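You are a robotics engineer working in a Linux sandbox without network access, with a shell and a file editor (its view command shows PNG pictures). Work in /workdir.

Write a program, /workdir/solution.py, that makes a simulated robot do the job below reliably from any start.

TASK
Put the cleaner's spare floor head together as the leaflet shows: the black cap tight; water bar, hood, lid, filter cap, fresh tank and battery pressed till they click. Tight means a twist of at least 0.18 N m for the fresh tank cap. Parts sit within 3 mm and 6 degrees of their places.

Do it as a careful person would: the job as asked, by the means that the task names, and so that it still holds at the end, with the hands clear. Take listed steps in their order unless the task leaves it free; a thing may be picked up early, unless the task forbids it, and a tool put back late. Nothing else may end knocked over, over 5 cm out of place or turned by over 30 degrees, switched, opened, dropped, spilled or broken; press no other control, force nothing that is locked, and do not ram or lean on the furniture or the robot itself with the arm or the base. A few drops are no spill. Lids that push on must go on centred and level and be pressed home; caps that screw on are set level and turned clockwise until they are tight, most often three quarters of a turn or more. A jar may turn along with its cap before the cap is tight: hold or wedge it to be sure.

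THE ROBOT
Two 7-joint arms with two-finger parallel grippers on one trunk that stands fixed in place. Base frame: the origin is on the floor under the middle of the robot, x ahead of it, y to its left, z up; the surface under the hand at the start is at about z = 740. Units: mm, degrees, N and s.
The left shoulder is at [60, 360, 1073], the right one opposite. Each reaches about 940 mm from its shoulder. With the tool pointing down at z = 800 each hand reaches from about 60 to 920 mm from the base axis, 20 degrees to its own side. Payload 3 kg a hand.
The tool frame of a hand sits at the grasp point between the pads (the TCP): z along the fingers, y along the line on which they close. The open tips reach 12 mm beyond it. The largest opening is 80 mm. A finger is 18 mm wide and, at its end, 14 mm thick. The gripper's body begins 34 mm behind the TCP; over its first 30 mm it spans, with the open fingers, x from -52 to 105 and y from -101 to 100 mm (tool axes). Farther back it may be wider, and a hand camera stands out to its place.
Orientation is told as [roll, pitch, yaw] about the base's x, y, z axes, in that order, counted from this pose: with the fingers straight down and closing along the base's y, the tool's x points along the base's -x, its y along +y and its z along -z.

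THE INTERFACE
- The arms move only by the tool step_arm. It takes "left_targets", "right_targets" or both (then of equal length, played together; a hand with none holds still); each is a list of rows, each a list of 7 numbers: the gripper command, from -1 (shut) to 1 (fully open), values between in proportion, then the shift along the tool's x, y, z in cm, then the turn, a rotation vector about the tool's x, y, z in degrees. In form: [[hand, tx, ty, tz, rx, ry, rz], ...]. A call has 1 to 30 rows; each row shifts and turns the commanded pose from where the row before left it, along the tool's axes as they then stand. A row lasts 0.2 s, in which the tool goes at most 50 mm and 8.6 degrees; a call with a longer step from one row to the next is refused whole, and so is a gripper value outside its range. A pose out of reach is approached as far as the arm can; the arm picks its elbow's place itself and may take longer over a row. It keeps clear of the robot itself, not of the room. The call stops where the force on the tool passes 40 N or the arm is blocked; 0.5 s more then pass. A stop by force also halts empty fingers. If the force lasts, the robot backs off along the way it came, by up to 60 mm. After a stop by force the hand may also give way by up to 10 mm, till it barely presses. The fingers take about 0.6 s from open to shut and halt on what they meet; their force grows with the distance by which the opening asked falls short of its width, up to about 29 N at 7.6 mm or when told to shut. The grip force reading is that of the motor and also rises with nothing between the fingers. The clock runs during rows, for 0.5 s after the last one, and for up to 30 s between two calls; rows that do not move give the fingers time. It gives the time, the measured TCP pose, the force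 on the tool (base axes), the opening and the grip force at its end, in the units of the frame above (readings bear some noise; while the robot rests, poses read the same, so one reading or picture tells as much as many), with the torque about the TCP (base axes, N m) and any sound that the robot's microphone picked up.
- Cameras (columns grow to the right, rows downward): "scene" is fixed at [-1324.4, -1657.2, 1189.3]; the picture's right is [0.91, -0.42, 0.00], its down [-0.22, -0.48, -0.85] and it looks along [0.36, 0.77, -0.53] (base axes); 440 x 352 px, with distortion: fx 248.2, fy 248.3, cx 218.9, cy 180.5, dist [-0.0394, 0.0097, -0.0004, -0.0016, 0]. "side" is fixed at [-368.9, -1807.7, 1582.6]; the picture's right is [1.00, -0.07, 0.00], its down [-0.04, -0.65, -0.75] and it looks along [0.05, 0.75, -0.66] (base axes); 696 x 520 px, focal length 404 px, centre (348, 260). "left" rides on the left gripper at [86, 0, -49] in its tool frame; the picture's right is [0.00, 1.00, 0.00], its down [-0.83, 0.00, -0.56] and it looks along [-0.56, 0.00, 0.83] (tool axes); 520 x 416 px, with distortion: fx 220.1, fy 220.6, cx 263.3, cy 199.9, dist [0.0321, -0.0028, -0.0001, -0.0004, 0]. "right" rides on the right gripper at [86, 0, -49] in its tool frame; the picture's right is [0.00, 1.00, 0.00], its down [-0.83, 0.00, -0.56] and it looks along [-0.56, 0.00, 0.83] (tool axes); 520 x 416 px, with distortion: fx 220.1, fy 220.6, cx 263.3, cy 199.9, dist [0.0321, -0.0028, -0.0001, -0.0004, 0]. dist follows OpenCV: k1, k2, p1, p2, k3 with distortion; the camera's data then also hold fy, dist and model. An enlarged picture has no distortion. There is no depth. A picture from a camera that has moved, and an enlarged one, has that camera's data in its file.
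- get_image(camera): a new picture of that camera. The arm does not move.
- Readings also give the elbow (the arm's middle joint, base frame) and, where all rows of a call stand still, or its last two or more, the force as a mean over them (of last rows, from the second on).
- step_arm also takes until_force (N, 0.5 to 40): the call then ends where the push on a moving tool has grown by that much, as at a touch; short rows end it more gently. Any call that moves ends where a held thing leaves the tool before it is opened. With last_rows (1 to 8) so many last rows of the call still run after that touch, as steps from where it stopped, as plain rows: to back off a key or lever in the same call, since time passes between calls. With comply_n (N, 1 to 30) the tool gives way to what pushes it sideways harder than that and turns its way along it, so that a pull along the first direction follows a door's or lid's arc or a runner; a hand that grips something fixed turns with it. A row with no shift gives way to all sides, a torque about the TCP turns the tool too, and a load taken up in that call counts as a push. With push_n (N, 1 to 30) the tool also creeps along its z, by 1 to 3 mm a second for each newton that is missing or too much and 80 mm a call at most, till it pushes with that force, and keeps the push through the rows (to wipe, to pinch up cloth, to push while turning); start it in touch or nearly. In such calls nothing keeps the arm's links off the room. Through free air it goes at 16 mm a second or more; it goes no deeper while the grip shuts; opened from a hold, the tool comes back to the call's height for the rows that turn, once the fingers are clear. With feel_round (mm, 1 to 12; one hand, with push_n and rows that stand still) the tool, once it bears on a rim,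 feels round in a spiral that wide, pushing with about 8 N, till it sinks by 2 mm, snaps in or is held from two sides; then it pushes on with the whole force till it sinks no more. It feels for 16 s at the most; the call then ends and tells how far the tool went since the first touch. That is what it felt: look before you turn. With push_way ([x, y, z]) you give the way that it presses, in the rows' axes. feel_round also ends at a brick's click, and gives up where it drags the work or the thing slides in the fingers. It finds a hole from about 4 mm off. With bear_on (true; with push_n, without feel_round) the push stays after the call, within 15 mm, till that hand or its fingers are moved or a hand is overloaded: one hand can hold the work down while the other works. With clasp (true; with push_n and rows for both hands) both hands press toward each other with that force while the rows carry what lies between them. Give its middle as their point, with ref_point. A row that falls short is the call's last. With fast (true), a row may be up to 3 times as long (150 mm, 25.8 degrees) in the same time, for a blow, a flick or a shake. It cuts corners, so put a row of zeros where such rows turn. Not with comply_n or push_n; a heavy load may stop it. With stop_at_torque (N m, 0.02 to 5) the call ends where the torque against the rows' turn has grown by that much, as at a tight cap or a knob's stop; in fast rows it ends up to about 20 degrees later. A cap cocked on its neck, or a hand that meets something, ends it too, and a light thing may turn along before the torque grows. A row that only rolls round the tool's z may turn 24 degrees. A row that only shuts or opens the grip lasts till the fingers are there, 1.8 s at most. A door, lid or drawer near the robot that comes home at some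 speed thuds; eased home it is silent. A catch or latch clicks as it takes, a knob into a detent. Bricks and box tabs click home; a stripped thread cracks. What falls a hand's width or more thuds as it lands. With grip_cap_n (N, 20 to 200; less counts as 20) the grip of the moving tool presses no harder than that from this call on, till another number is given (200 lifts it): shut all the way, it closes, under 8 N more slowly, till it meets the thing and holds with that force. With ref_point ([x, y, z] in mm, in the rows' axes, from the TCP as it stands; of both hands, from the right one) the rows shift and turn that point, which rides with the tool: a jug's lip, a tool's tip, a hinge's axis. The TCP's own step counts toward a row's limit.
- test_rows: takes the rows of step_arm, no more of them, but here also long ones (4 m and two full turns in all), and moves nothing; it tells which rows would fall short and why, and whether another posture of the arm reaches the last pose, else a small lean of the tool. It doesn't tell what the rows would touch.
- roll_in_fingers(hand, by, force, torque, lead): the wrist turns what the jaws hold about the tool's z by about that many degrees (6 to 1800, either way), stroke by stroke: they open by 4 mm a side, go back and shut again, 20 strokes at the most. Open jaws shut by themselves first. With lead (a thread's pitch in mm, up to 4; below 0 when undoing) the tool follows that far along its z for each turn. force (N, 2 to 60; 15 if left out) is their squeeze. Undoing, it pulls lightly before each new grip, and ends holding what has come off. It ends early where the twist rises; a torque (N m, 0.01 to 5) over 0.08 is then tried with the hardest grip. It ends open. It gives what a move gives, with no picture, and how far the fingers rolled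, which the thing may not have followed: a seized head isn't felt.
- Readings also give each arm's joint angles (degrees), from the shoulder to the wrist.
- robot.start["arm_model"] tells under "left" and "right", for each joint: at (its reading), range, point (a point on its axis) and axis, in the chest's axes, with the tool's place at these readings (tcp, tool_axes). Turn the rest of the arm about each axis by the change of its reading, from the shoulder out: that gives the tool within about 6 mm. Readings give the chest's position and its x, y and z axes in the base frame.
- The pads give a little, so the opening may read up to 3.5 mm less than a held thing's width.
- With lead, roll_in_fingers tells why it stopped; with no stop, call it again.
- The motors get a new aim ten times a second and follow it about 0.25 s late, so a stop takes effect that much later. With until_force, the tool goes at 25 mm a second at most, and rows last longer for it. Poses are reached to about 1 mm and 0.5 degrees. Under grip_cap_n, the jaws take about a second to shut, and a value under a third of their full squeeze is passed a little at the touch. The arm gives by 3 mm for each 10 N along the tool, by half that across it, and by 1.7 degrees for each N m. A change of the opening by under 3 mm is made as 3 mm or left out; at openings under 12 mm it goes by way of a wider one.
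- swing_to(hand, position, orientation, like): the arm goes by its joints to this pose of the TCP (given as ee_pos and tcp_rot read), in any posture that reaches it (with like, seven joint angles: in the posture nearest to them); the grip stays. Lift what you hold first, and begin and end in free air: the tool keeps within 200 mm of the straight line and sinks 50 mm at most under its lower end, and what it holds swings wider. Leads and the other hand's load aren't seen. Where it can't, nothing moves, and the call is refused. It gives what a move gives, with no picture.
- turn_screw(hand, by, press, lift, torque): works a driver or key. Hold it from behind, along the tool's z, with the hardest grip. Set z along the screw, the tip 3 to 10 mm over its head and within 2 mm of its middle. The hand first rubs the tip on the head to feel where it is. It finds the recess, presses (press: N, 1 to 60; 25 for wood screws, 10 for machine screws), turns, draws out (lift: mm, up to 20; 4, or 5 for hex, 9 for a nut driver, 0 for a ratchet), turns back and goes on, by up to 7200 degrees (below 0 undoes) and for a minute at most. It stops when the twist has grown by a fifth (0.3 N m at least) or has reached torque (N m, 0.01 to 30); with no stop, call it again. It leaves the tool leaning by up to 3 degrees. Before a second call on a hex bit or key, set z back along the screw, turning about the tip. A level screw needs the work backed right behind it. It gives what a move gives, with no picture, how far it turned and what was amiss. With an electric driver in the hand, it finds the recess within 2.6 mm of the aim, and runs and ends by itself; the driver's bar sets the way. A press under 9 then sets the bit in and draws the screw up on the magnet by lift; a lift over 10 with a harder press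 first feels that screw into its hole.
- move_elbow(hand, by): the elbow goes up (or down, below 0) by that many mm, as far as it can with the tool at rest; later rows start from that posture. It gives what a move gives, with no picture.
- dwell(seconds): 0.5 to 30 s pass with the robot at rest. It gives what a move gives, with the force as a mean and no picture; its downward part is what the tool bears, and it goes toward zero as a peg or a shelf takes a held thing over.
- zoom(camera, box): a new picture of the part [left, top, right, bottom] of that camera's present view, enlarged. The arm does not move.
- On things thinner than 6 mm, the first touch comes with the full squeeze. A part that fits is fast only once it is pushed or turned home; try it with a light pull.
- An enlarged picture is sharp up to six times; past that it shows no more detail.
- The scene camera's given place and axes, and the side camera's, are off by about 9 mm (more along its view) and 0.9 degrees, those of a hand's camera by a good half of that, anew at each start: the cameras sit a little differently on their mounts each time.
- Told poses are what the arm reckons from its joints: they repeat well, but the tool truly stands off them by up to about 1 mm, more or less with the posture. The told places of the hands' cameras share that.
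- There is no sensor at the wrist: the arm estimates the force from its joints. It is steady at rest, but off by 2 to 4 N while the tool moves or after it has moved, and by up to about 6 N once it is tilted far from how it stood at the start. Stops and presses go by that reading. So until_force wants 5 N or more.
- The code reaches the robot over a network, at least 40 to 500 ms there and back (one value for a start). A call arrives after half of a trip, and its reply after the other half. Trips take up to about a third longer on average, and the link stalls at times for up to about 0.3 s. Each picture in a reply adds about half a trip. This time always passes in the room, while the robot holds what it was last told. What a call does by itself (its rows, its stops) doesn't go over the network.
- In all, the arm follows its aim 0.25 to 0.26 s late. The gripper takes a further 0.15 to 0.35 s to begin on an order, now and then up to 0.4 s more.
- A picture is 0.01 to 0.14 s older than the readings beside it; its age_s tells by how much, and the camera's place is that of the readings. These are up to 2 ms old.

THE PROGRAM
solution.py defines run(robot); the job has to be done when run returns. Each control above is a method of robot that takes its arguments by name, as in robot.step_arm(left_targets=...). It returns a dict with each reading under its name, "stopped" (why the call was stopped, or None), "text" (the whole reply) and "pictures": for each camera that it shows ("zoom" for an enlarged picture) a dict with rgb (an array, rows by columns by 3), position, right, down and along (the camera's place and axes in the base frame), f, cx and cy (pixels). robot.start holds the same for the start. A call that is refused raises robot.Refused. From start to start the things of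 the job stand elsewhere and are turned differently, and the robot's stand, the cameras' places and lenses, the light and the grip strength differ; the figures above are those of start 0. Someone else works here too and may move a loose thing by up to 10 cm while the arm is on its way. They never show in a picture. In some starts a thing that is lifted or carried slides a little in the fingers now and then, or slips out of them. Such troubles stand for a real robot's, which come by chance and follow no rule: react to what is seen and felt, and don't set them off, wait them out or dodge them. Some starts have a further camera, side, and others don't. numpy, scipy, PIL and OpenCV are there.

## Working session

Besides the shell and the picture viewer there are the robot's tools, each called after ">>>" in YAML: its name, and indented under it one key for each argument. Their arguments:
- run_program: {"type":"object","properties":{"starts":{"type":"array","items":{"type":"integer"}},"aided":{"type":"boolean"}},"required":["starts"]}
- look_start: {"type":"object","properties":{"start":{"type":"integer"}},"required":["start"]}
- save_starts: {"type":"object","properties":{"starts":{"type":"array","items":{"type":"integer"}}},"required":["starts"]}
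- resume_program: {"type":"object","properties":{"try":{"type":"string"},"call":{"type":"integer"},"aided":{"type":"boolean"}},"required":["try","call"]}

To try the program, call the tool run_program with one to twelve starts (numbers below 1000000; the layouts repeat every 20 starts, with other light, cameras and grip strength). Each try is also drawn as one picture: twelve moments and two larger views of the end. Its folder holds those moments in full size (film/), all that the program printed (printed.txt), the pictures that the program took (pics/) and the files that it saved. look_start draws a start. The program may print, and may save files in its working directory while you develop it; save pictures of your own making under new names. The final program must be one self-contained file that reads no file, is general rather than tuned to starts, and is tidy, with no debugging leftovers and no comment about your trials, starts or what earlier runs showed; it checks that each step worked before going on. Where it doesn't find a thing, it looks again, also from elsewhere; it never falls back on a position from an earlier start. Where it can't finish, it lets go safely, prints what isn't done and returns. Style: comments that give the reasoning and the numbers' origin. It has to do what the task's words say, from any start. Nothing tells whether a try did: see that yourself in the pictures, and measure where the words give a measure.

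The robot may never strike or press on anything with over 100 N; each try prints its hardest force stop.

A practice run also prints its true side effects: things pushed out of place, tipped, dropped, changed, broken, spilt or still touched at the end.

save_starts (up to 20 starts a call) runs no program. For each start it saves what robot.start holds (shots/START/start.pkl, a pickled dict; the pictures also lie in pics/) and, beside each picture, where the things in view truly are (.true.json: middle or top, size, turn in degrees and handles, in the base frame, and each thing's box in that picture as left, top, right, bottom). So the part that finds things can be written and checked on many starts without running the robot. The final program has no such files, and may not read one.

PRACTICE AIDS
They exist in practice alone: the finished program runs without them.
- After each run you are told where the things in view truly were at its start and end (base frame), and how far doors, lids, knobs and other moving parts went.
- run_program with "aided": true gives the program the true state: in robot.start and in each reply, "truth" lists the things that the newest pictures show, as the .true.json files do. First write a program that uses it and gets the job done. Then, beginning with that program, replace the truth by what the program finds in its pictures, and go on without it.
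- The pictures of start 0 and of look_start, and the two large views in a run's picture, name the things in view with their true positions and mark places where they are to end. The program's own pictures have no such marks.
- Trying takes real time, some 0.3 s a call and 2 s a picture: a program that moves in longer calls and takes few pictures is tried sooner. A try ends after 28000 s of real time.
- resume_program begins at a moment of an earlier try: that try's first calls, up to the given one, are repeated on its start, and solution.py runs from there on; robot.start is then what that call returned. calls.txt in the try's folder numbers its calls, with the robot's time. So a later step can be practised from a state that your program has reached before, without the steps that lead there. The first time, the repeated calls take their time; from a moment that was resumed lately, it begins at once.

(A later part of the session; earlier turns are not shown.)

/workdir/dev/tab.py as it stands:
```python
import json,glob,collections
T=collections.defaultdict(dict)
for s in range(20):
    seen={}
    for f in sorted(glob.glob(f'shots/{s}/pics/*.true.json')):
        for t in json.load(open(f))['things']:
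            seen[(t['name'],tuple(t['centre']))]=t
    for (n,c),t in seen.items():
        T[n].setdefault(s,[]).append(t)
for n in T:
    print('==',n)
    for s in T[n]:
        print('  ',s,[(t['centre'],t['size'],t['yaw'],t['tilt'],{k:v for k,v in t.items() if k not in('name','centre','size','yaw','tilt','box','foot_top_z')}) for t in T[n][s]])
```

```bash
cd /workdir && cat solution.py && python3 dev/tab.py && cat shots/0/pics/000_left.true.json | head -c 3000; ls shots/0/pics runs/*
```

```text
import sys,time; sys.path.insert(0,'/workdir/dev')
from ex import *
def run(robot):
    a=S(robot)
    a.move('right',np.array([400,-450,1050.]),R0)
    h='left'
    T=[([681,391,766],110),([515,354,767],170),([597,352,758],140),([562,494,763],140),([462,495,763],140),([662,493,763],140),([678,300,755],80)]
    C=np.array([580,400,760.])
    for yaw,tilt,dist in [(0,0,280),(0,45,280),(-90,50,280),(90,50,280),(135,45,280),(-135,45,280),(45,60,300)]:
        a.look(h,C,dist,yaw,tilt,off=20)
        a.last=robot.dwell(seconds=.5)
        tag=f'L{yaw}_{tilt}'
        a.snap(h,tag)
        for P,w in T: a.zoomat(h,P,w,tag)
    a.move(h,[450,400,1050],R0)
    h='right'
    T=[([653,-124,783],150),([674,-301,777],140),([664,-214,780],140),([480,-201,756],70),([473,-135,755],70),([477,-266,755],70),([547,-314,757],120),([545,-130,757],80),([557,-205,770],110),([435,-320,755],110),([367,-125,755],110)]
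    C=np.array([540,-220,760.])
    for yaw,tilt,dist in [(0,0,300),(0,45,300),(90,50,300),(-90,50,300),(-135,45,300),(135,45,300),(-45,60,320)]:
        a.look(h,C,dist,yaw,tilt,off=20)
        a.last=robot.dwell(seconds=.5)
        tag=f'R{yaw}_{tilt}'
        a.snap(h,tag)
        for P,w in T: a.zoomat(h,P,w,tag)
    a.move(h,[450,-300,1100],R0)
    a.move('left',[500,130,1000],R0)
    P=np.array([500,130,1040.])
    for yaw,tilt in [(90,90),(50,90),(120,80),(70,110)]:
        a.look(h,P,330,yaw,tilt,off=15); a.last=robot.dwell(seconds=.5)
        a.snap(h,'hand'); a.zoomat(h,P+[0,0,20],330,'hand')
    a.look(h,P,330,90,90,off=15)
    for yaw in (0,-45,-90,45,90):
        a.move('left',[500,130,1000],rpy2R([0,0,yaw])); a.last=robot.dwell(seconds=.5)
        a.snap(h,f'hand{yaw}'); a.zoomat(h,P+[0,0,20],330,f'hand{yaw}'); a.zoomat(h,P-[0,0,25],130,f'hand{yaw}')
        for r in a.recs[-3:]: r['other']=(a.last['left_ee_pos'],a.last['left_tcp_rot'])
    a.save()
== floor head chassis
   0 [([528.0, 106.0, 778.0], [272.0, 260.0, 76.0], -97.0, 0, {})]
   1 [([518.0, 59.0, 778.0], [272.0, 260.0, 76.0], 2.0, 0, {})]
   2 [([476.0, 153.0, 778.0], [272.0, 260.0, 76.0], 99.0, 0, {})]
   3 [([500.0, 145.0, 778.0], [272.0, 260.0, 76.0], 98.0, 0, {})]
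   4 [([461.0, 94.0, 778.0], [272.0, 260.0, 76.0], -93.0, 0, {})]
   5 [([515.0, 99.0, 778.0], [272.0, 260.0, 76.0], -96.0, 0, {})]
   6 [([459.0, 94.0, 778.0], [272.0, 260.0, 76.0], -86.0, 0, {})]
   7 [([429.0, 133.0, 778.0], [272.0, 260.0, 76.0], -4.0, 0, {})]
   8 [([413.0, 44.0, 778.0], [272.0, 260.0, 76.0], 6.0, 0, {})]
   9 [([428.0, 135.0, 778.0], [272.0, 260.0, 76.0], -91.0, 0, {})]
   10 [([451.0, 97.0, 778.0], [272.0, 260.0, 76.0], -84.0, 0, {})]
   11 [([447.0, 157.0, 778.0], [272.0, 260.0, 76.0], 4.0, 0, {})]
   12 [([413.0, 156.0, 778.0], [272.0, 260.0, 76.0], -93.0, 0, {})]
   13 [([445.0, -5.0, 778.0], [272.0, 260.0, 76.0], -88.0, 0, {})]
   14 [([508.0, 157.0, 778.0], [272.0, 260.0, 76.0], -96.0, 0, {})]
   15 [([480.0, 167.0, 778.0], [272.0, 260.0, 76.0], -90.0, 0, {})]
   16 [([478.0, 48.0, 778.0], [272.0, 260.0, 76.0], -96.0, 0, {})]
   17 [([441.0, 148.0, 778.0], [272.0, 260.0, 76.0], -96.0, 0, {})]
   18 [([533.0, 88.0, 778.0], [272.0, 260.0, 76.0], -90.0, 0, {})]
   19 [([618.0, 45.0, 778.0], [272.0, 260.0, 76.0], -89.0, 0, {})]
== rear wheel
   0 [([673.0, 427.0, 766.0], [30.0, 44.0, 44.0], -90.0, 2, {}), ([750.0, 373.0, 762.0], [30.0, 44.0, 44.0], 140.0, 0, {})]
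   1 [([692.0, 323.0, 762.0], [30.0, 44.0, 44.0], 9.0, 0, {}), ([623.0, 323.0, 766.0], [30.0, 44.0, 44.0], -90.0, 2, {})]
   2 [([756.0, 428.0, 762.0], [30.0, 44.0, 44.0], 109.0, 169, {}), ([699.0, 469.0, 762.0], [30.0, 44.0, 44.0], -34.0, 0, {})]
   3 [([623.0, 477.0, 766.0], [30.0, 44.0, 44.0], -90.0, 2, {}), ([696.0, 453.0, 762.0], [30.0, 44.0, 44.0], -163.0, 0, {})]
   4 [([623.0, 427.0, 766.0], [30.0, 44.0, 44.0], -90.0, 2, {}), ([686.0, 429.0, 762.0], [30.0, 44.0, 44.0], -49.0, 0, {})]
   5 [([744.0, 477.0, 762.0], [30.0, 44.0, 44.0], 114.0, 0, {}), ([673.0, 373.0, 766.0], [30.0, 44.0, 44.0], -90.0, 2, {})]
   6 [([546.0, 395.0, 766.0], [30.0, 44.0, 44.0], -5.0, 11, {}), ([650.0, 450.0, 762.0], [30.0, 44.0, 44.0], -150.0, 0, {})]
   7 [([433.0, 596.0, 766.0], [30.0, 44.0, 44.0], 0.0, 2, {}), ([487.0, 596.0, 766.0], [30.0, 44.0, 44.0], 0.0, 2, {})]
   8 [([573.0, 377.0, 766.0], [30.0, 44.0, 44.0], -90.0, 2, {}), ([573.0, 323.0, 766.0], [30.0, 44.0, 44.0], -90.0, 2, {})]
   9 [([544.0, 439.0, 766.0], [30.0, 44.0, 44.0], 5.0, 0, {}), ([643.0, 393.0, 762.0], [30.0, 44.0, 44.0], 164.0, 0, {})]
   10 [([647.0, 388.0, 762.0], [30.0, 44.0, 44.0], -124.0, 0, {}), ([573.0, 373.0, 766.0], [30.0, 44.0, 44.0], -90.0, 2, {})]
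   11 [([623.0, 477.0, 766.0], [30.0, 44.0, 44.0], -90.0, 2, {}), ([692.0, 505.0, 762.0], [30.0, 44.0, 44.0], -14.0, 0, {})]
   12 [([573.0, 477.0, 766.0], [30.0, 44.0, 44.0], -90.0, 2, {}), ([573.0, 423.0, 766.0], [30.0, 44.0, 44.0], -90.0, 2, {})]
   13 [([573.0, 327.0, 766.0], [30.0, 44.0, 44.0], -90.0, 2, {}), ([645.0, 272.0, 762.0], [30.0, 44.0, 44.0], 162.0, 0, {})]
   14 [([623.0, 477.0, 766.0], [30.0, 44.0, 44.0], -90.0, 2, {}), ([623.0, 423.0, 766.0], [30.0, 44.0, 44.0], -90.0, 2, {})]
   15 [([699.0, 416.0, 762.0], [30.0, 44.0, 44.0], 15.0, 0, {}), ([698.0, 522.0, 762.0], [30.0, 44.0, 44.0], -97.0, 0, {})]
   16 [([694.0, 307.0, 762.0], [30.0, 44.0, 44.0], -143.0, 0, {}), ([700.0, 399.0, 762.0], [30.0, 44.0, 44.0], 37.0, 0, {})]
   17 [([576.0, 480.0, 766.0], [30.0, 44.0, 44.0], -90.0, 2, {}), ([576.0, 426.0, 766.0], [30.0, 44.0, 44.0], -90.0, 2, {})]
   18 [([681.0, 418.0, 766.0], [30.0, 44.0, 44.0], -91.0, 2, {}), ([680.0, 364.0, 766.0], [30.0, 44.0, 44.0], -91.0, 2, {})]
   19 [([723.0, 377.0, 766.0], [30.0, 44.0, 44.0], -90.0, 2, {}), ([800.0, 395.0, 762.0], [30.0, 44.0, 44.0], -71.0, 0, {})]
== short roller
   0 [([431.0, 359.0, 767.0], [124.0, 46.0, 46.0], -90.0, 3, {}), ([508.0, 359.0, 767.0], [124.0, 46.0, 46.0], -90.0, 3, {})]
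   1 [([381.0, 309.0, 767.0], [124.0, 46.0, 46.0], -90.0, 3, {}), ([458.0, 309.0, 767.0], [124.0, 46.0, 46.0], -90.0, 3, {})]
   2 [([379.0, 409.0, 767.0], [124.0, 46.0, 46.0], -90.0, 3, {}), ([456.0, 409.0, 767.0], [124.0, 46.0, 46.0], -90.0, 3, {})]
   3 [([381.0, 409.0, 767.0], [124.0, 46.0, 46.0], -90.0, 3, {}), ([458.0, 409.0, 767.0], [124.0, 46.0, 46.0], -90.0, 3, {})]
   4 [([381.0, 359.0, 767.0], [124.0, 46.0, 46.0], -90.0, 3, {}), ([458.0, 359.0, 767.0], [124.0, 46.0, 46.0], -90.0, 3, {})]
   5 [([431.0, 359.0, 767.0], [124.0, 46.0, 46.0], -90.0, 3, {}), ([508.0, 359.0, 767.0], [124.0, 46.0, 46.0], -90.0, 3, {})]
   6 [([331.0, 359.0, 767.0], [124.0, 46.0, 46.0], -90.0, 3, {}), ([408.0, 359.0, 767.0], [124.0, 46.0, 46.0], -90.0, 3, {})]
   7 [([502.0, 354.0, 767.0], [124.0, 46.0, 46.0], 0.0, 3, {}), ([502.0, 431.0, 767.0], [124.0, 46.0, 46.0], 0.0, 3, {})]
   8 [([331.0, 309.0, 767.0], [124.0, 46.0, 46.0], -90.0, 3, {}), ([408.0, 309.0, 767.0], [124.0, 46.0, 46.0], -90.0, 3, {})]
   9 [([331.0, 409.0, 767.0], [124.0, 46.0, 46.0], -90.0, 3, {}), ([408.0, 409.0, 767.0], [124.0, 46.0, 46.0], -90.0, 3, {})]
   10 [([331.0, 359.0, 767.0], [124.0, 46.0, 46.0], -90.0, 3, {}), ([408.0, 359.0, 767.0], [124.0, 46.0, 46.0], -90.0, 3, {})]
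   11 [([381.0, 409.0, 767.0], [124.0, 46.0, 46.0], -90.0, 3, {}), ([458.0, 409.0, 767.0], [124.0, 46.0, 46.0], -90.0, 3, {})]
   12 [([331.0, 409.0, 767.0], [124.0, 46.0, 46.0], -90.0, 3, {}), ([408.0, 409.0, 767.0], [124.0, 46.0, 46.0], -90.0, 3, {})]
   13 [([331.0, 259.0, 767.0], [124.0, 46.0, 46.0], -90.0, 3, {}), ([408.0, 259.0, 767.0], [124.0, 46.0, 46.0], -90.0, 3, {})]
   14 [([381.0, 409.0, 767.0], [124.0, 46.0, 46.0], -90.0, 3, {}), ([458.0, 409.0, 767.0], [124.0, 46.0, 46.0], -90.0, 3, {})]
   15 [([381.0, 409.0, 767.0], [124.0, 46.0, 46.0], -90.0, 3, {}), ([458.0, 409.0, 767.0], [124.0, 46.0, 46.0], -90.0, 3, {})]
   16 [([381.0, 309.0, 767.0], [124.0, 46.0, 46.0], -90.0, 3, {}), ([458.0, 309.0, 767.0], [124.0, 46.0, 46.0], -90.0, 3, {})]
   17 [([334.0, 412.0, 767.0], [124.0, 46.0, 46.0], -90.0, 3, {}), ([411.0, 412.0, 767.0], [124.0, 46.0, 46.0], -90.0, 3, {})]
   18 [([438.0, 355.0, 767.0], [124.0, 46.0, 46.0], -91.0, 3, {}), ([515.0, 354.0, 767.0], [124.0, 46.0, 46.0], -91.0, 3, {})]
   19 [([481.0, 309.0, 767.0], [124.0, 46.0, 46.0], -90.0, 3, {}), ([558.0, 309.0, 767.0], [124.0, 46.0, 46.0], -90.0, 3, {})]
== lint comb
   0 [([569.0, 359.0, 758.0], [100.0, 8.0, 28.0], -90.0, 0, {}), ([611.0, 359.0, 758.0], [100.0, 8.0, 28.0], -90.0, 0, {})]
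   1 [([519.0, 309.0, 758.0], [100.0, 8.0, 28.0], -90.0, 0, {}), ([561.0, 309.0, 758.0], [100.0, 8.0, 28.0], -90.0, 0, {})]
   2 [([519.0, 409.0, 758.0], [100.0, 8.0, 28.0], -90.0, 0, {}), ([561.0, 409.0, 758.0], [100.0, 8.0, 28.0], -90.0, 0, {})]
   3 [([519.0, 409.0, 758.0], [100.0, 8.0, 28.0], -90.0, 0, {}), ([561.0, 409.0, 758.0], [100.0, 8.0, 28.0], -90.0, 0, {})]
   4 [([519.0, 359.0, 758.0], [100.0, 8.0, 28.0], -90.0, 0, {}), ([561.0, 359.0, 758.0], [100.0, 8.0, 28.0], -90.0, 0, {})]
   5 [([554.0, 372.0, 758.0], [100.0, 8.0, 28.0], 89.0, 0, {}), ([611.0, 359.0, 758.0], [100.0, 8.0, 28.0], -90.0, 0, {})]
   6 [([469.0, 359.0, 758.0], [100.0, 8.0, 28.0], -90.0, 0, {}), ([511.0, 359.0, 758.0], [100.0, 8.0, 28.0], -90.0, 0, {})]
   7 [([502.0, 492.0, 758.0], [100.0, 8.0, 28.0], 0.0, 0, {}), ([645.0, 509.0, 754.0], [100.0, 8.0, 28.0], -129.0, 0, {})]
   8 [([469.0, 309.0, 758.0], [100.0, 8.0, 28.0], -90.0, 0, {}), ([511.0, 309.0, 758.0], [100.0, 8.0, 28.0], -90.0, 0, {})]
   9 [([469.0, 409.0, 758.0], [100.0, 8.0, 28.0], -90.0, 0, {}), ([511.0, 409.0, 758.0], [100.0, 8.0, 28.0], -90.0, 0, {})]
   10 [([469.0, 359.0, 758.0], [100.0, 8.0, 28.0], -90.0, 0, {}), ([511.0, 359.0, 758.0], [100.0, 8.0, 28.0], -90.0, 0, {})]
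   11 [([519.0, 409.0, 758.0], [100.0, 8.0, 28.0], -90.0, 0, {}), ([561.0, 409.0, 758.0], [100.0, 8.0, 28.0], -90.0, 0, {})]
   12 [([469.0, 409.0, 758.0], [100.0, 8.0, 28.0], -90.0, 0, {}), ([511.0, 409.0, 758.0], [100.0, 8.0, 28.0], -90.0, 0, {})]
   13 [([469.0, 259.0, 758.0], [100.0, 8.0, 28.0], -90.0, 0, {}), ([511.0, 259.0, 758.0], [100.0, 8.0, 28.0], -90.0, 0, {})]
   14 [([519.0, 409.0, 758.0], [100.0, 8.0, 28.0], -90.0, 0, {}), ([577.0, 429.0, 758.0], [100.0, 8.0, 28.0], 87.0, 0, {})]
   15 [([519.0, 409.0, 758.0], [100.0, 8.0, 28.0], -90.0, 0, {}), ([561.0, 409.0, 758.0], [100.0, 8.0, 28.0], -90.0, 0, {})]
   16 [([519.0, 309.0, 758.0], [100.0, 8.0, 28.0], -90.0, 0, {}), ([561.0, 309.0, 758.0], [100.0, 8.0, 28.0], -90.0, 0, {})]
   17 [([472.0, 412.0, 758.0], [100.0, 8.0, 28.0], -90.0, 0, {}), ([514.0, 412.0, 758.0], [100.0, 8.0, 28.0], -90.0, 0, {})]
   18 [([576.0, 352.0, 758.0], [100.0, 8.0, 28.0], -91.0, 0, {}), ([618.0, 351.0, 758.0], [100.0, 8.0, 28.0], -91.0, 0, {})]
   19 [([619.0, 309.0, 758.0], [100.0, 8.0, 28.0], -90.0, 0, {}), ([661.0, 309.0, 758.0], [100.0, 8.0, 28.0], -90.0, 0, {})]
== small dirty-water tank
   0 [([782.0, -180.0, 779.0], [56.0, 96.0, 78.0], -5.0, 0, {})]
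   1 [([578.0, -185.0, 783.0], [56.0, 96.0, 78.0], -91.0, 0, {})]
   2 [([607.0, -85.0, 783.0], [56.0, 96.0, 78.0], -88.0, 0, {})]
   3 [([614.0, -85.0, 783.0], [56.0, 96.0, 78.0], -89.0, 0, {})]
   4 [([581.0, -185.0, 783.0], [56.0, 96.0, 78.0], 148.0, 0, {})]
   5 [([671.0, -132.0, 783.0], [56.0, 96.0, 78.0], -91.0, 0, {})]
   6 [([548.0, -123.0, 783.0], [56.0, 96.0, 78.0], -88.0, 0, {})]
   7 [([577.0, -88.0, 783.0], [56.0, 96.0, 78.0], -90.0, 0, {})]
   8 [([685.0, -239.0, 779.0], [56.0, 96.0, 78.0], -112.0, 0, {})]
   9 [([542.0, -74.0, 783.0], [56.0, 96.0, 78.0], -89.0, 0, {})]
   10 [([550.0, -125.0, 783.0], [56.0, 96.0, 78.0], -90.0, 0, {})]
   11 [([591.0, -87.0, 783.0], [56.0, 96.0, 78.0], -89.0, 0, {})]
   12 [([535.0, -75.0, 783.0], [56.0, 96.0, 78.0], -87.0, 0, {})]
   13 [([550.0, -239.0, 783.0], [56.0, 96.0, 78.0], -90.0, 0, {})]
   14 [([603.0, -85.0, 783.0], [56.0, 96.0, 78.0], -91.0, 0, {})]
   15 [([600.0, -75.0, 783.0], [56.0, 96.0, 78.0], -90.0, 0, {})]
   16 [([581.0, -175.0, 783.0], [56.0, 96.0, 78.0], -84.0, 0, {})]
   17 [([715.0, -141.0, 779.0], [56.0, 96.0, 78.0], -173.0, 0, {})]
   18 [([653.0, -124.0, 783.0], [56.0, 96.0, 78.0], -84.0, 0, {})]
   19 [([700.0, -182.0, 783.0], [56.0, 96.0, 78.0], -85.0, 0, {})]
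== dirt basket
   0 [([652.0, -303.0, 777.0], [49.0, 89.0, 66.0], -90.0, 0, {})]
   1 [([602.0, -353.0, 777.0], [49.0, 89.0, 66.0], -90.0, 0, {})]
   2 [([616.0, -262.0, 777.0], [49.0, 89.0, 66.0], -88.0, 0, {})]
   3 [([620.0, -263.0, 777.0], [49.0, 89.0, 66.0], -89.0, 0, {})]
   4 [([602.0, -303.0, 777.0], [49.0, 89.0, 66.0], -90.0, 0, {})]
   5 [([670.0, -310.0, 777.0], [49.0, 89.0, 66.0], -91.0, 0, {})]
   6 [([557.0, -301.0, 777.0], [49.0, 89.0, 66.0], -88.0, 0, {})]
   7 [([578.0, -266.0, 777.0], [49.0, 89.0, 66.0], -90.0, 0, {})]
   8 [([546.0, -359.0, 777.0], [49.0, 89.0, 66.0], -91.0, 0, {})]
   9 [([547.0, -252.0, 777.0], [49.0, 89.0, 66.0], -89.0, 0, {})]
   10 [([552.0, -303.0, 777.0], [49.0, 89.0, 66.0], -90.0, 0, {})]
   11 [([595.0, -265.0, 777.0], [49.0, 89.0, 66.0], -89.0, 0, {})]
   12 [([545.0, -253.0, 777.0], [49.0, 89.0, 66.0], -87.0, 0, {})]
   13 [([552.0, -417.0, 777.0], [49.0, 89.0, 66.0], -90.0, 0, {})]
   14 [([603.0, -263.0, 777.0], [49.0, 89.0, 66.0], -91.0, 0, {})]
   15 [([602.0, -253.0, 777.0], [49.0, 89.0, 66.0], -90.0, 0, {})]
   16 [([601.0, -352.0, 777.0], [49.0, 89.0, 66.0], -84.0, 0, {})]
   17 [([535.0, -268.0, 777.0], [49.0, 89.0, 66.0], -92.0, 0, {})]
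   18 [([674.0, -301.0, 777.0], [49.0, 89.0, 66.0], -84.0, 0, {})]
   19 [([717.0, -359.0, 777.0], [49.0, 89.0, 66.0], -85.0, 0, {})]
== red float
   0 [([470.0, -183.0, 756.0], [32.0, 30.0, 24.0], -90.0, 0, {})]
   1 [([420.0, -233.0, 756.0], [32.0, 30.0, 24.0], -90.0, 0, {})]
   2 [([416.0, -156.0, 756.0], [32.0, 30.0, 24.0], 87.0, 0, {})]
   3 [([435.0, -147.0, 756.0], [32.0, 30.0, 24.0], -89.0, 0, {})]
   4 [([420.0, -183.0, 756.0], [32.0, 30.0, 24.0], -90.0, 0, {})]
   5 [([490.0, -187.0, 756.0], [32.0, 30.0, 24.0], -91.0, 0, {})]
   6 [([370.0, -188.0, 756.0], [32.0, 30.0, 24.0], -88.0, 0, {})]
   7 [([397.0, -144.0, 756.0], [32.0, 30.0, 24.0], -90.0, 0, {})]
   8 [([367.0, -235.0, 756.0], [32.0, 30.0, 24.0], -91.0, 0, {})]
   9 [([363.0, -135.0, 756.0], [32.0, 30.0, 24.0], -89.0, 0, {})]
   10 [([370.0, -183.0, 756.0], [32.0, 30.0, 24.0], -90.0, 0, {})]
   11 [([412.0, -148.0, 756.0], [32.0, 30.0, 24.0], -89.0, 0, {})]
   12 [([358.0, -142.0, 756.0], [32.0, 30.0, 24.0], -87.0, 0, {})]
   13 [([378.0, -311.0, 756.0], [32.0, 30.0, 24.0], 107.0, 0, {})]
   14 [([409.0, -127.0, 756.0], [32.0, 30.0, 24.0], -107.0, 0, {})]
   15 [([420.0, -133.0, 756.0], [32.0, 30.0, 24.0], -90.0, 0, {})]
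   16 [([408.0, -251.0, 756.0], [32.0, 30.0, 24.0], -84.0, 0, {})]
   17 [([344.0, -141.0, 756.0], [32.0, 30.0, 24.0], 97.0, 0, {})]
   18 [([480.0, -201.0, 756.0], [32.0, 30.0, 24.0], -84.0, 0, {})]
   19 [([526.0, -254.0, 756.0], [32.0, 30.0, 24.0], -85.0, 0, {})]
== foam filter
   0 [([470.0, -117.0, 755.0], [35.0, 35.0, 22.0], -90.0, 0, {})]
   1 [([420.0, -167.0, 755.0], [35.0, 35.0, 22.0], -90.0, 0, {})]
   2 [([427.0, -84.0, 755.0], [35.0, 35.0, 22.0], -88.0, 0, {})]
   3 [([434.0, -81.0, 755.0], [35.0, 35.0, 22.0], -89.0, 0, {})]
   4 [([420.0, -117.0, 755.0], [35.0, 35.0, 22.0], -90.0, 0, {})]
   5 [([491.0, -121.0, 755.0], [35.0, 35.0, 22.0], -91.0, 0, {})]
   6 [([368.0, -122.0, 755.0], [35.0, 35.0, 22.0], -88.0, 0, {})]
   7 [([397.0, -78.0, 755.0], [35.0, 35.0, 22.0], -90.0, 0, {})]
   8 [([369.0, -169.0, 755.0], [35.0, 35.0, 22.0], -91.0, 0, {})]
   9 [([362.0, -69.0, 755.0], [35.0, 35.0, 22.0], -89.0, 0, {})]
   10 [([370.0, -117.0, 755.0], [35.0, 35.0, 22.0], -90.0, 0, {})]
   11 [([411.0, -82.0, 755.0], [35.0, 35.0, 22.0], -89.0, 0, {})]
   12 [([354.0, -76.0, 755.0], [35.0, 35.0, 22.0], -87.0, 0, {})]
   13 [([370.0, -231.0, 755.0], [35.0, 35.0, 22.0], -90.0, 0, {})]
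   14 [([423.0, -75.0, 755.0], [35.0, 35.0, 22.0], -91.0, 0, {})]
   15 [([420.0, -67.0, 755.0], [35.0, 35.0, 22.0], -90.0, 0, {})]
   16 [([401.0, -186.0, 755.0], [35.0, 35.0, 22.0], -84.0, 0, {})]
   17 [([359.0, -76.0, 755.0], [35.0, 35.0, 22.0], -92.0, 0, {})]
   18 [([473.0, -135.0, 755.0], [35.0, 35.0, 22.0], -84.0, 0, {})]
   19 [([520.0, -189.0, 755.0], [35.0, 35.0, 22.0], -85.0, 0, {})]
== inlet sieve
   0 [([460.0, -247.0, 755.0], [33.0, 33.0, 23.0], -90.0, 0, {})]
   1 [([410.0, -297.0, 755.0], [33.0, 33.0, 23.0], -90.0, 0, {})]
   2 [([422.0, -214.0, 755.0], [33.0, 33.0, 23.0], -88.0, 0, {})]
   3 [([427.0, -211.0, 755.0], [33.0, 33.0, 23.0], -89.0, 0, {})]
   4 [([410.0, -247.0, 755.0], [33.0, 33.0, 23.0], -90.0, 0, {})]
   5 [([479.0, -251.0, 755.0], [33.0, 33.0, 23.0], -91.0, 0, {})]
   6 [([363.0, -253.0, 755.0], [33.0, 33.0, 23.0], -88.0, 0, {})]
   7 [([386.0, -208.0, 755.0], [33.0, 33.0, 23.0], -90.0, 0, {})]
   8 [([375.0, -293.0, 755.0], [33.0, 33.0, 23.0], -16.0, 0, {})]
   9 [([354.0, -200.0, 755.0], [33.0, 33.0, 23.0], -89.0, 0, {})]
   10 [([360.0, -247.0, 755.0], [33.0, 33.0, 23.0], -90.0, 0, {})]
   11 [([409.0, -199.0, 755.0], [33.0, 33.0, 23.0], 157.0, 0, {})]
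   12 [([351.0, -207.0, 755.0], [33.0, 33.0, 23.0], -87.0, 0, {})]
   13 [([360.0, -361.0, 755.0], [33.0, 33.0, 23.0], -90.0, 0, {})]
   14 [([411.0, -205.0, 755.0], [33.0, 33.0, 23.0], -91.0, 0, {})]
   15 [([410.0, -197.0, 755.0], [33.0, 33.0, 23.0], -90.0, 0, {})]
   16 [([404.0, -316.0, 755.0], [33.0, 33.0, 23.0], -84.0, 0, {})]
   17 [([345.0, -205.0, 755.0], [33.0, 33.0, 23.0], -92.0, 0, {})]
   18 [([477.0, -266.0, 755.0], [33.0, 33.0, 23.0], -84.0, 0, {})]
   19 [([521.0, -319.0, 755.0], [33.0, 33.0, 23.0], -85.0, 0, {})]
== water bar
   0 [([414.0, -215.0, 757.0], [230.0, 14.0, 24.0], -90.0, 0, {})]
   1 [([340.0, -214.0, 755.0], [230.0, 14.0, 24.0], 92.0, 1, {})]
   2 [([354.0, -197.0, 755.0], [230.0, 14.0, 24.0], -95.0, 11, {})]
   3 [([380.0, -180.0, 757.0], [230.0, 14.0, 24.0], -89.0, 0, {})]
   4 [([364.0, -215.0, 757.0], [230.0, 14.0, 24.0], -90.0, 0, {})]
   5 [([434.0, -218.0, 757.0], [230.0, 14.0, 24.0], -91.0, 0, {})]
   6 [([292.0, -247.0, 755.0], [230.0, 14.0, 24.0], -75.0, 13, {})]
   7 [([341.0, -176.0, 757.0], [230.0, 14.0, 24.0], -90.0, 0, {})]
   8 [([311.0, -266.0, 757.0], [230.0, 14.0, 24.0], -91.0, 0, {})]
   9 [([308.0, -168.0, 757.0], [230.0, 14.0, 24.0], -89.0, 0, {})]
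   10 [([314.0, -215.0, 757.0], [230.0, 14.0, 24.0], -90.0, 0, {})]
   11 [([356.0, -180.0, 757.0], [230.0, 14.0, 24.0], -89.0, 0, {})]
   12 [([303.0, -177.0, 757.0], [230.0, 14.0, 24.0], -87.0, 0, {})]
   13 [([314.0, -329.0, 757.0], [230.0, 14.0, 24.0], -90.0, 0, {})]
   14 [([366.0, -172.0, 757.0], [230.0, 14.0, 24.0], -91.0, 0, {})]
   15 [([364.0, -165.0, 757.0], [230.0, 14.0, 24.0], -90.0, 0, {})]
   16 [([351.0, -306.0, 757.0], [230.0, 14.0, 24.0], 96.0, 0, {})]
   17 [([300.0, -172.0, 757.0], [230.0, 14.0, 24.0], -92.0, 0, {})]
   18 [([401.0, -222.0, 755.0], [230.0, 14.0, 24.0], -71.0, 2, {})]
   19 [([442.0, -289.0, 755.0], [230.0, 14.0, 24.0], -100.0, 17, {})]
== roller hood
   0 [([552.0, 500.0, 763.0], [279.0, 81.0, 38.0], 0.0, 0, {})]
   1 [([502.0, 450.0, 763.0], [279.0, 81.0, 38.0], 0.0, 0, {})]
   2 [([502.0, 550.0, 763.0], [279.0, 81.0, 38.0], 0.0, 0, {})]
   3 [([502.0, 550.0, 763.0], [279.0, 81.0, 38.0], 0.0, 0, {})]
   4 [([502.0, 500.0, 763.0], [279.0, 81.0, 38.0], 0.0, 0, {})]
   5 [([552.0, 500.0, 763.0], [279.0, 81.0, 38.0], 0.0, 0, {})]
   6 [([452.0, 500.0, 763.0], [279.0, 81.0, 38.0], 0.0, 0, {})]
   7 [([361.0, 475.0, 763.0], [279.0, 81.0, 38.0], 90.0, 0, {})]
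   8 [([452.0, 450.0, 763.0], [279.0, 81.0, 38.0], 0.0, 0, {})]
   9 [([452.0, 550.0, 763.0], [279.0, 81.0, 38.0], 0.0, 0, {})]
   10 [([452.0, 500.0, 763.0], [279.0, 81.0, 38.0], 0.0, 0, {})]
   11 [([502.0, 550.0, 763.0], [279.0, 81.0, 38.0], 0.0, 0, {})]
   12 [([452.0, 550.0, 763.0], [279.0, 81.0, 38.0], 0.0, 0, {})]
   13 [([452.0, 400.0, 763.0], [279.0, 81.0, 38.0], 0.0, 0, {})]
   14 [([502.0, 550.0, 763.0], [279.0, 81.0, 38.0], 0.0, 0, {})]
   15 [([502.0, 550.0, 763.0], [279.0, 81.0, 38.0], 0.0, 0, {})]
   16 [([502.0, 450.0, 763.0], [279.0, 81.0, 38.0], 0.0, 0, {})]
   17 [([455.0, 553.0, 763.0], [279.0, 81.0, 38.0], 0.0, 0, {})]
   18 [([562.0, 494.0, 763.0], [279.0, 81.0, 38.0], -1.0, 0, {})]
   19 [([602.0, 450.0, 763.0], [279.0, 81.0, 38.0], 0.0, 0, {})]
== dirty tank lid
   0 [([524.0, -303.0, 757.0], [56.0, 96.0, 27.0], -90.0, 0, {})]
   1 [([474.0, -353.0, 757.0], [56.0, 96.0, 27.0], -90.0, 0, {})]
   2 [([488.0, -268.0, 757.0], [56.0, 96.0, 27.0], -88.0, 0, {})]
   3 [([492.0, -266.0, 757.0], [56.0, 96.0, 27.0], -89.0, 0, {})]
   4 [([474.0, -303.0, 757.0], [56.0, 96.0, 27.0], -90.0, 0, {})]
   5 [([542.0, -308.0, 757.0], [56.0, 96.0, 27.0], -91.0, 0, {})]
   6 [([429.0, -306.0, 757.0], [56.0, 96.0, 27.0], -88.0, 0, {})]
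   7 [([450.0, -265.0, 757.0], [56.0, 96.0, 27.0], -90.0, 0, {})]
   8 [([419.0, -356.0, 757.0], [56.0, 96.0, 27.0], -91.0, 0, {})]
   9 [([419.0, -254.0, 757.0], [56.0, 96.0, 27.0], -89.0, 0, {})]
   10 [([424.0, -303.0, 757.0], [56.0, 96.0, 27.0], -90.0, 0, {})]
   11 [([467.0, -267.0, 757.0], [56.0, 96.0, 27.0], -89.0, 0, {})]
   12 [([417.0, -259.0, 757.0], [56.0, 96.0, 27.0], -87.0, 0, {})]
   13 [([424.0, -417.0, 757.0], [56.0, 96.0, 27.0], -90.0, 0, {})]
   14 [([475.0, -261.0, 757.0], [56.0, 96.0, 27.0], -91.0, 0, {})]
   15 [([474.0, -253.0, 757.0], [56.0, 96.0, 27.0], -90.0, 0, {})]
   16 [([474.0, -365.0, 757.0], [56.0, 96.0, 27.0], -84.0, 0, {})]
   17 [([407.0, -264.0, 757.0], [56.0, 96.0, 27.0], -92.0, 0, {})]
   18 [([547.0, -314.0, 757.0], [56.0, 96.0, 27.0], -84.0, 0, {})]
   19 [([589.0, -370.0, 757.0], [56.0, 96.0, 27.0], -85.0, 0, {})]
== filter cap
   0 [([542.0, -119.0, 757.0], [49.0, 49.0, 27.0], -90.0, 0, {})]
   1 [([492.0, -169.0, 757.0], [49.0, 49.0, 27.0], -90.0, 0, {})]
   2 [([499.0, -83.0, 757.0], [49.0, 49.0, 27.0], -88.0, 0, {})]
   3 [([506.0, -81.0, 757.0], [49.0, 49.0, 27.0], -89.0, 0, {})]
   4 [([492.0, -119.0, 757.0], [49.0, 49.0, 27.0], -90.0, 0, {})]
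   5 [([563.0, -124.0, 757.0], [49.0, 49.0, 27.0], -91.0, 0, {})]
   6 [([440.0, -122.0, 757.0], [49.0, 49.0, 27.0], -88.0, 0, {})]
   7 [([469.0, -81.0, 757.0], [49.0, 49.0, 27.0], -90.0, 0, {})]
   8 [([441.0, -173.0, 757.0], [49.0, 49.0, 27.0], -91.0, 0, {})]
   9 [([434.0, -70.0, 757.0], [49.0, 49.0, 27.0], -89.0, 0, {})]
   10 [([442.0, -119.0, 757.0], [49.0, 49.0, 27.0], -90.0, 0, {})]
   11 [([483.0, -83.0, 757.0], [49.0, 49.0, 27.0], -89.0, 0, {})]
   12 [([426.0, -75.0, 757.0], [49.0, 49.0, 27.0], -87.0, 0, {})]
   13 [([442.0, -233.0, 757.0], [49.0, 49.0, 27.0], -90.0, 0, {})]
   14 [([495.0, -78.0, 757.0], [49.0, 49.0, 27.0], -91.0, 0, {})]
   15 [([492.0, -69.0, 757.0], [49.0, 49.0, 27.0], -90.0, 0, {})]
   16 [([473.0, -180.0, 757.0], [49.0, 49.0, 27.0], -84.0, 0, {})]
   17 [([431.0, -80.0, 757.0], [49.0, 49.0, 27.0], -92.0, 0, {})]
   18 [([545.0, -130.0, 757.0], [49.0, 49.0, 27.0], -84.0, 0, {})]
   19 [([592.0, -185.0, 757.0], [49.0, 49.0, 27.0], -85.0, 0, {})]
{"time_s": 0.0, "things": [{"name": "floor head chassis", "centre": [528.0, 106.0, 778.0], "size": [272.0, 260.0, 76.0], "yaw": -97.0, "tilt": 0, "foot_top_z": [740.0, 816.0], "box": [20, -23, 304, 209]}, {"name": "rear wheel", "centre": [673.0, 427.0, 766.0], "size": [30.0, 44.0, 44.0], "yaw": -90.0, "tilt": 2, "foot_top_z": [743.0, 789.0], "box": [371, 197, 392, 221]}, {"name": "short roller", "centre": [431.0, 359.0, 767.0], "size": [124.0, 46.0, 46.0], "yaw": -90.0, "tilt": 3, "foot_top_z": [743.0, 791.0], "box": [332, 14, 450, 67]}, {"name": "lint comb", "centre": [569.0, 359.0, 758.0], "size": [100.0, 8.0, 28.0], "yaw": -90.0, "tilt": 0, "foot_top_z": [744.0, 772.0], "box": [321, 147, 392, 158]}, {"name": "rear wheel", "centre": [750.0, 373.0, 762.0], "size": [30.0, 44.0, 44.0], "yaw": 140.0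, "tilt": 0, "foot_top_z": [740.0, 784.0], "box": [332, 227, 352, 249]}, {"name": "short roller", "centre": [508.0, 359.0, 767.0], "size": [124.0, 46.0, 46.0], "yaw": -90.0, "tilt": 3, "foot_top_z": [743.0, 791.0], "box": [322, 93, 419, 131]}, {"name": "lint comb", "centre": [611.0, 359.0, 758.0], "size": [100.0, 8.0, 28.0], "yaw": -90.0, "tilt": 0, "foot_top_z": [744.0, 772.0], "box": [318, 171, 384, 182]}, {"name": "small dirty-water tank", "centre": [782.0, -180.0, 779.0], "size": [56.0, 96.0, 78.0], "yaw": -5.0, "tilt": 0, "foot_top_z": [740.0, 818.0], "box": [15, 231, 107, 283]}, {"name": "dirt basket", "centre": [652.0, -303.0, 777.0], "size": [49.0, 89.0, 66.0], "yaw": -90.0, "tilt": 0, "foot_top_z": [744.0, 810.0], "box": [-11, 202, -1, 218]}, {"name": "red float", "centre": [470.0, -183.0, 756.0], "size": [32.0, 30.0, 24.0], "yaw": -90.0, "tilt": 0, "foot_top_z": [744.0, 768.0]}, {"name": "foam filter", "centre": [470.0, -117.0, 755.0], "size": [35.0, 35.0, 22.0], "yaw": -90.0, "tilt": 0, "foot_top_z": [744.0, 766.0], "box": [-13, 59, 28, 93]}, {"name": "inlet sieve", "centre": [460.0, -247.0, 755.0], "size": [33.0, 33.0, 23.0], "yaw": -90.0, "tilt": 0, "foot_top_z": [744.0, 767.0]}, {"name": "water bar", "centre": [414.0, -215.0, 757.0], "size": [230.0, 14.0, 24.0], "yaw": -90.0, "tilt": 0, "foot_top_z": [745.0, 769.0]}, {"name": "roller hood", "centre": [552.0, 500.0, 763.0], "size": [279.0, 81.0, 38.0], "yaw": 0.0, "tilt": 0, "foot_top_z": [744.0, 782.0], "box": [392, 17, 540, 217]}, {"name": "dirty tank lid", "centre": [524.0, -303.0, 757.0], "size": [56.0, 96.0, 27.0], "yaw": -90.0, "tilt": 0, "foot_top_z": [744.0, 771.0]}, {"name": "filter cap", "centre": [542.0, -119.0, 757.0], "size": [49.0, 49.0, 27.0], "yaw": -90.0, "tilt": 0, "foot_top_z": [744.0, 771.0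], "box": [6, 113, 63, 152]}]}runs/002_start1:
pics

runs/003_start0:
calls.txt
film
film.png
pics
printed.txt
solution.py

runs/004_start0:
calls.txt
film
film.png
pics
printed.txt
solution.py

runs/005_start18:
calls.txt
film
film.png
pics
printed.txt
recs.pkl
solution.py

runs/006_start18:
calls.txt
film
film.png
pics
printed.txt
recs.pkl
solution.py

shots/0/pics:
000_left.json
000_left.png
000_left.true.json
000_right.json
000_right.png
000_right.true.json
000_scene.json
000_scene.png
000_scene.true.json
000_side.json
000_side.png
000_side.true.json
```

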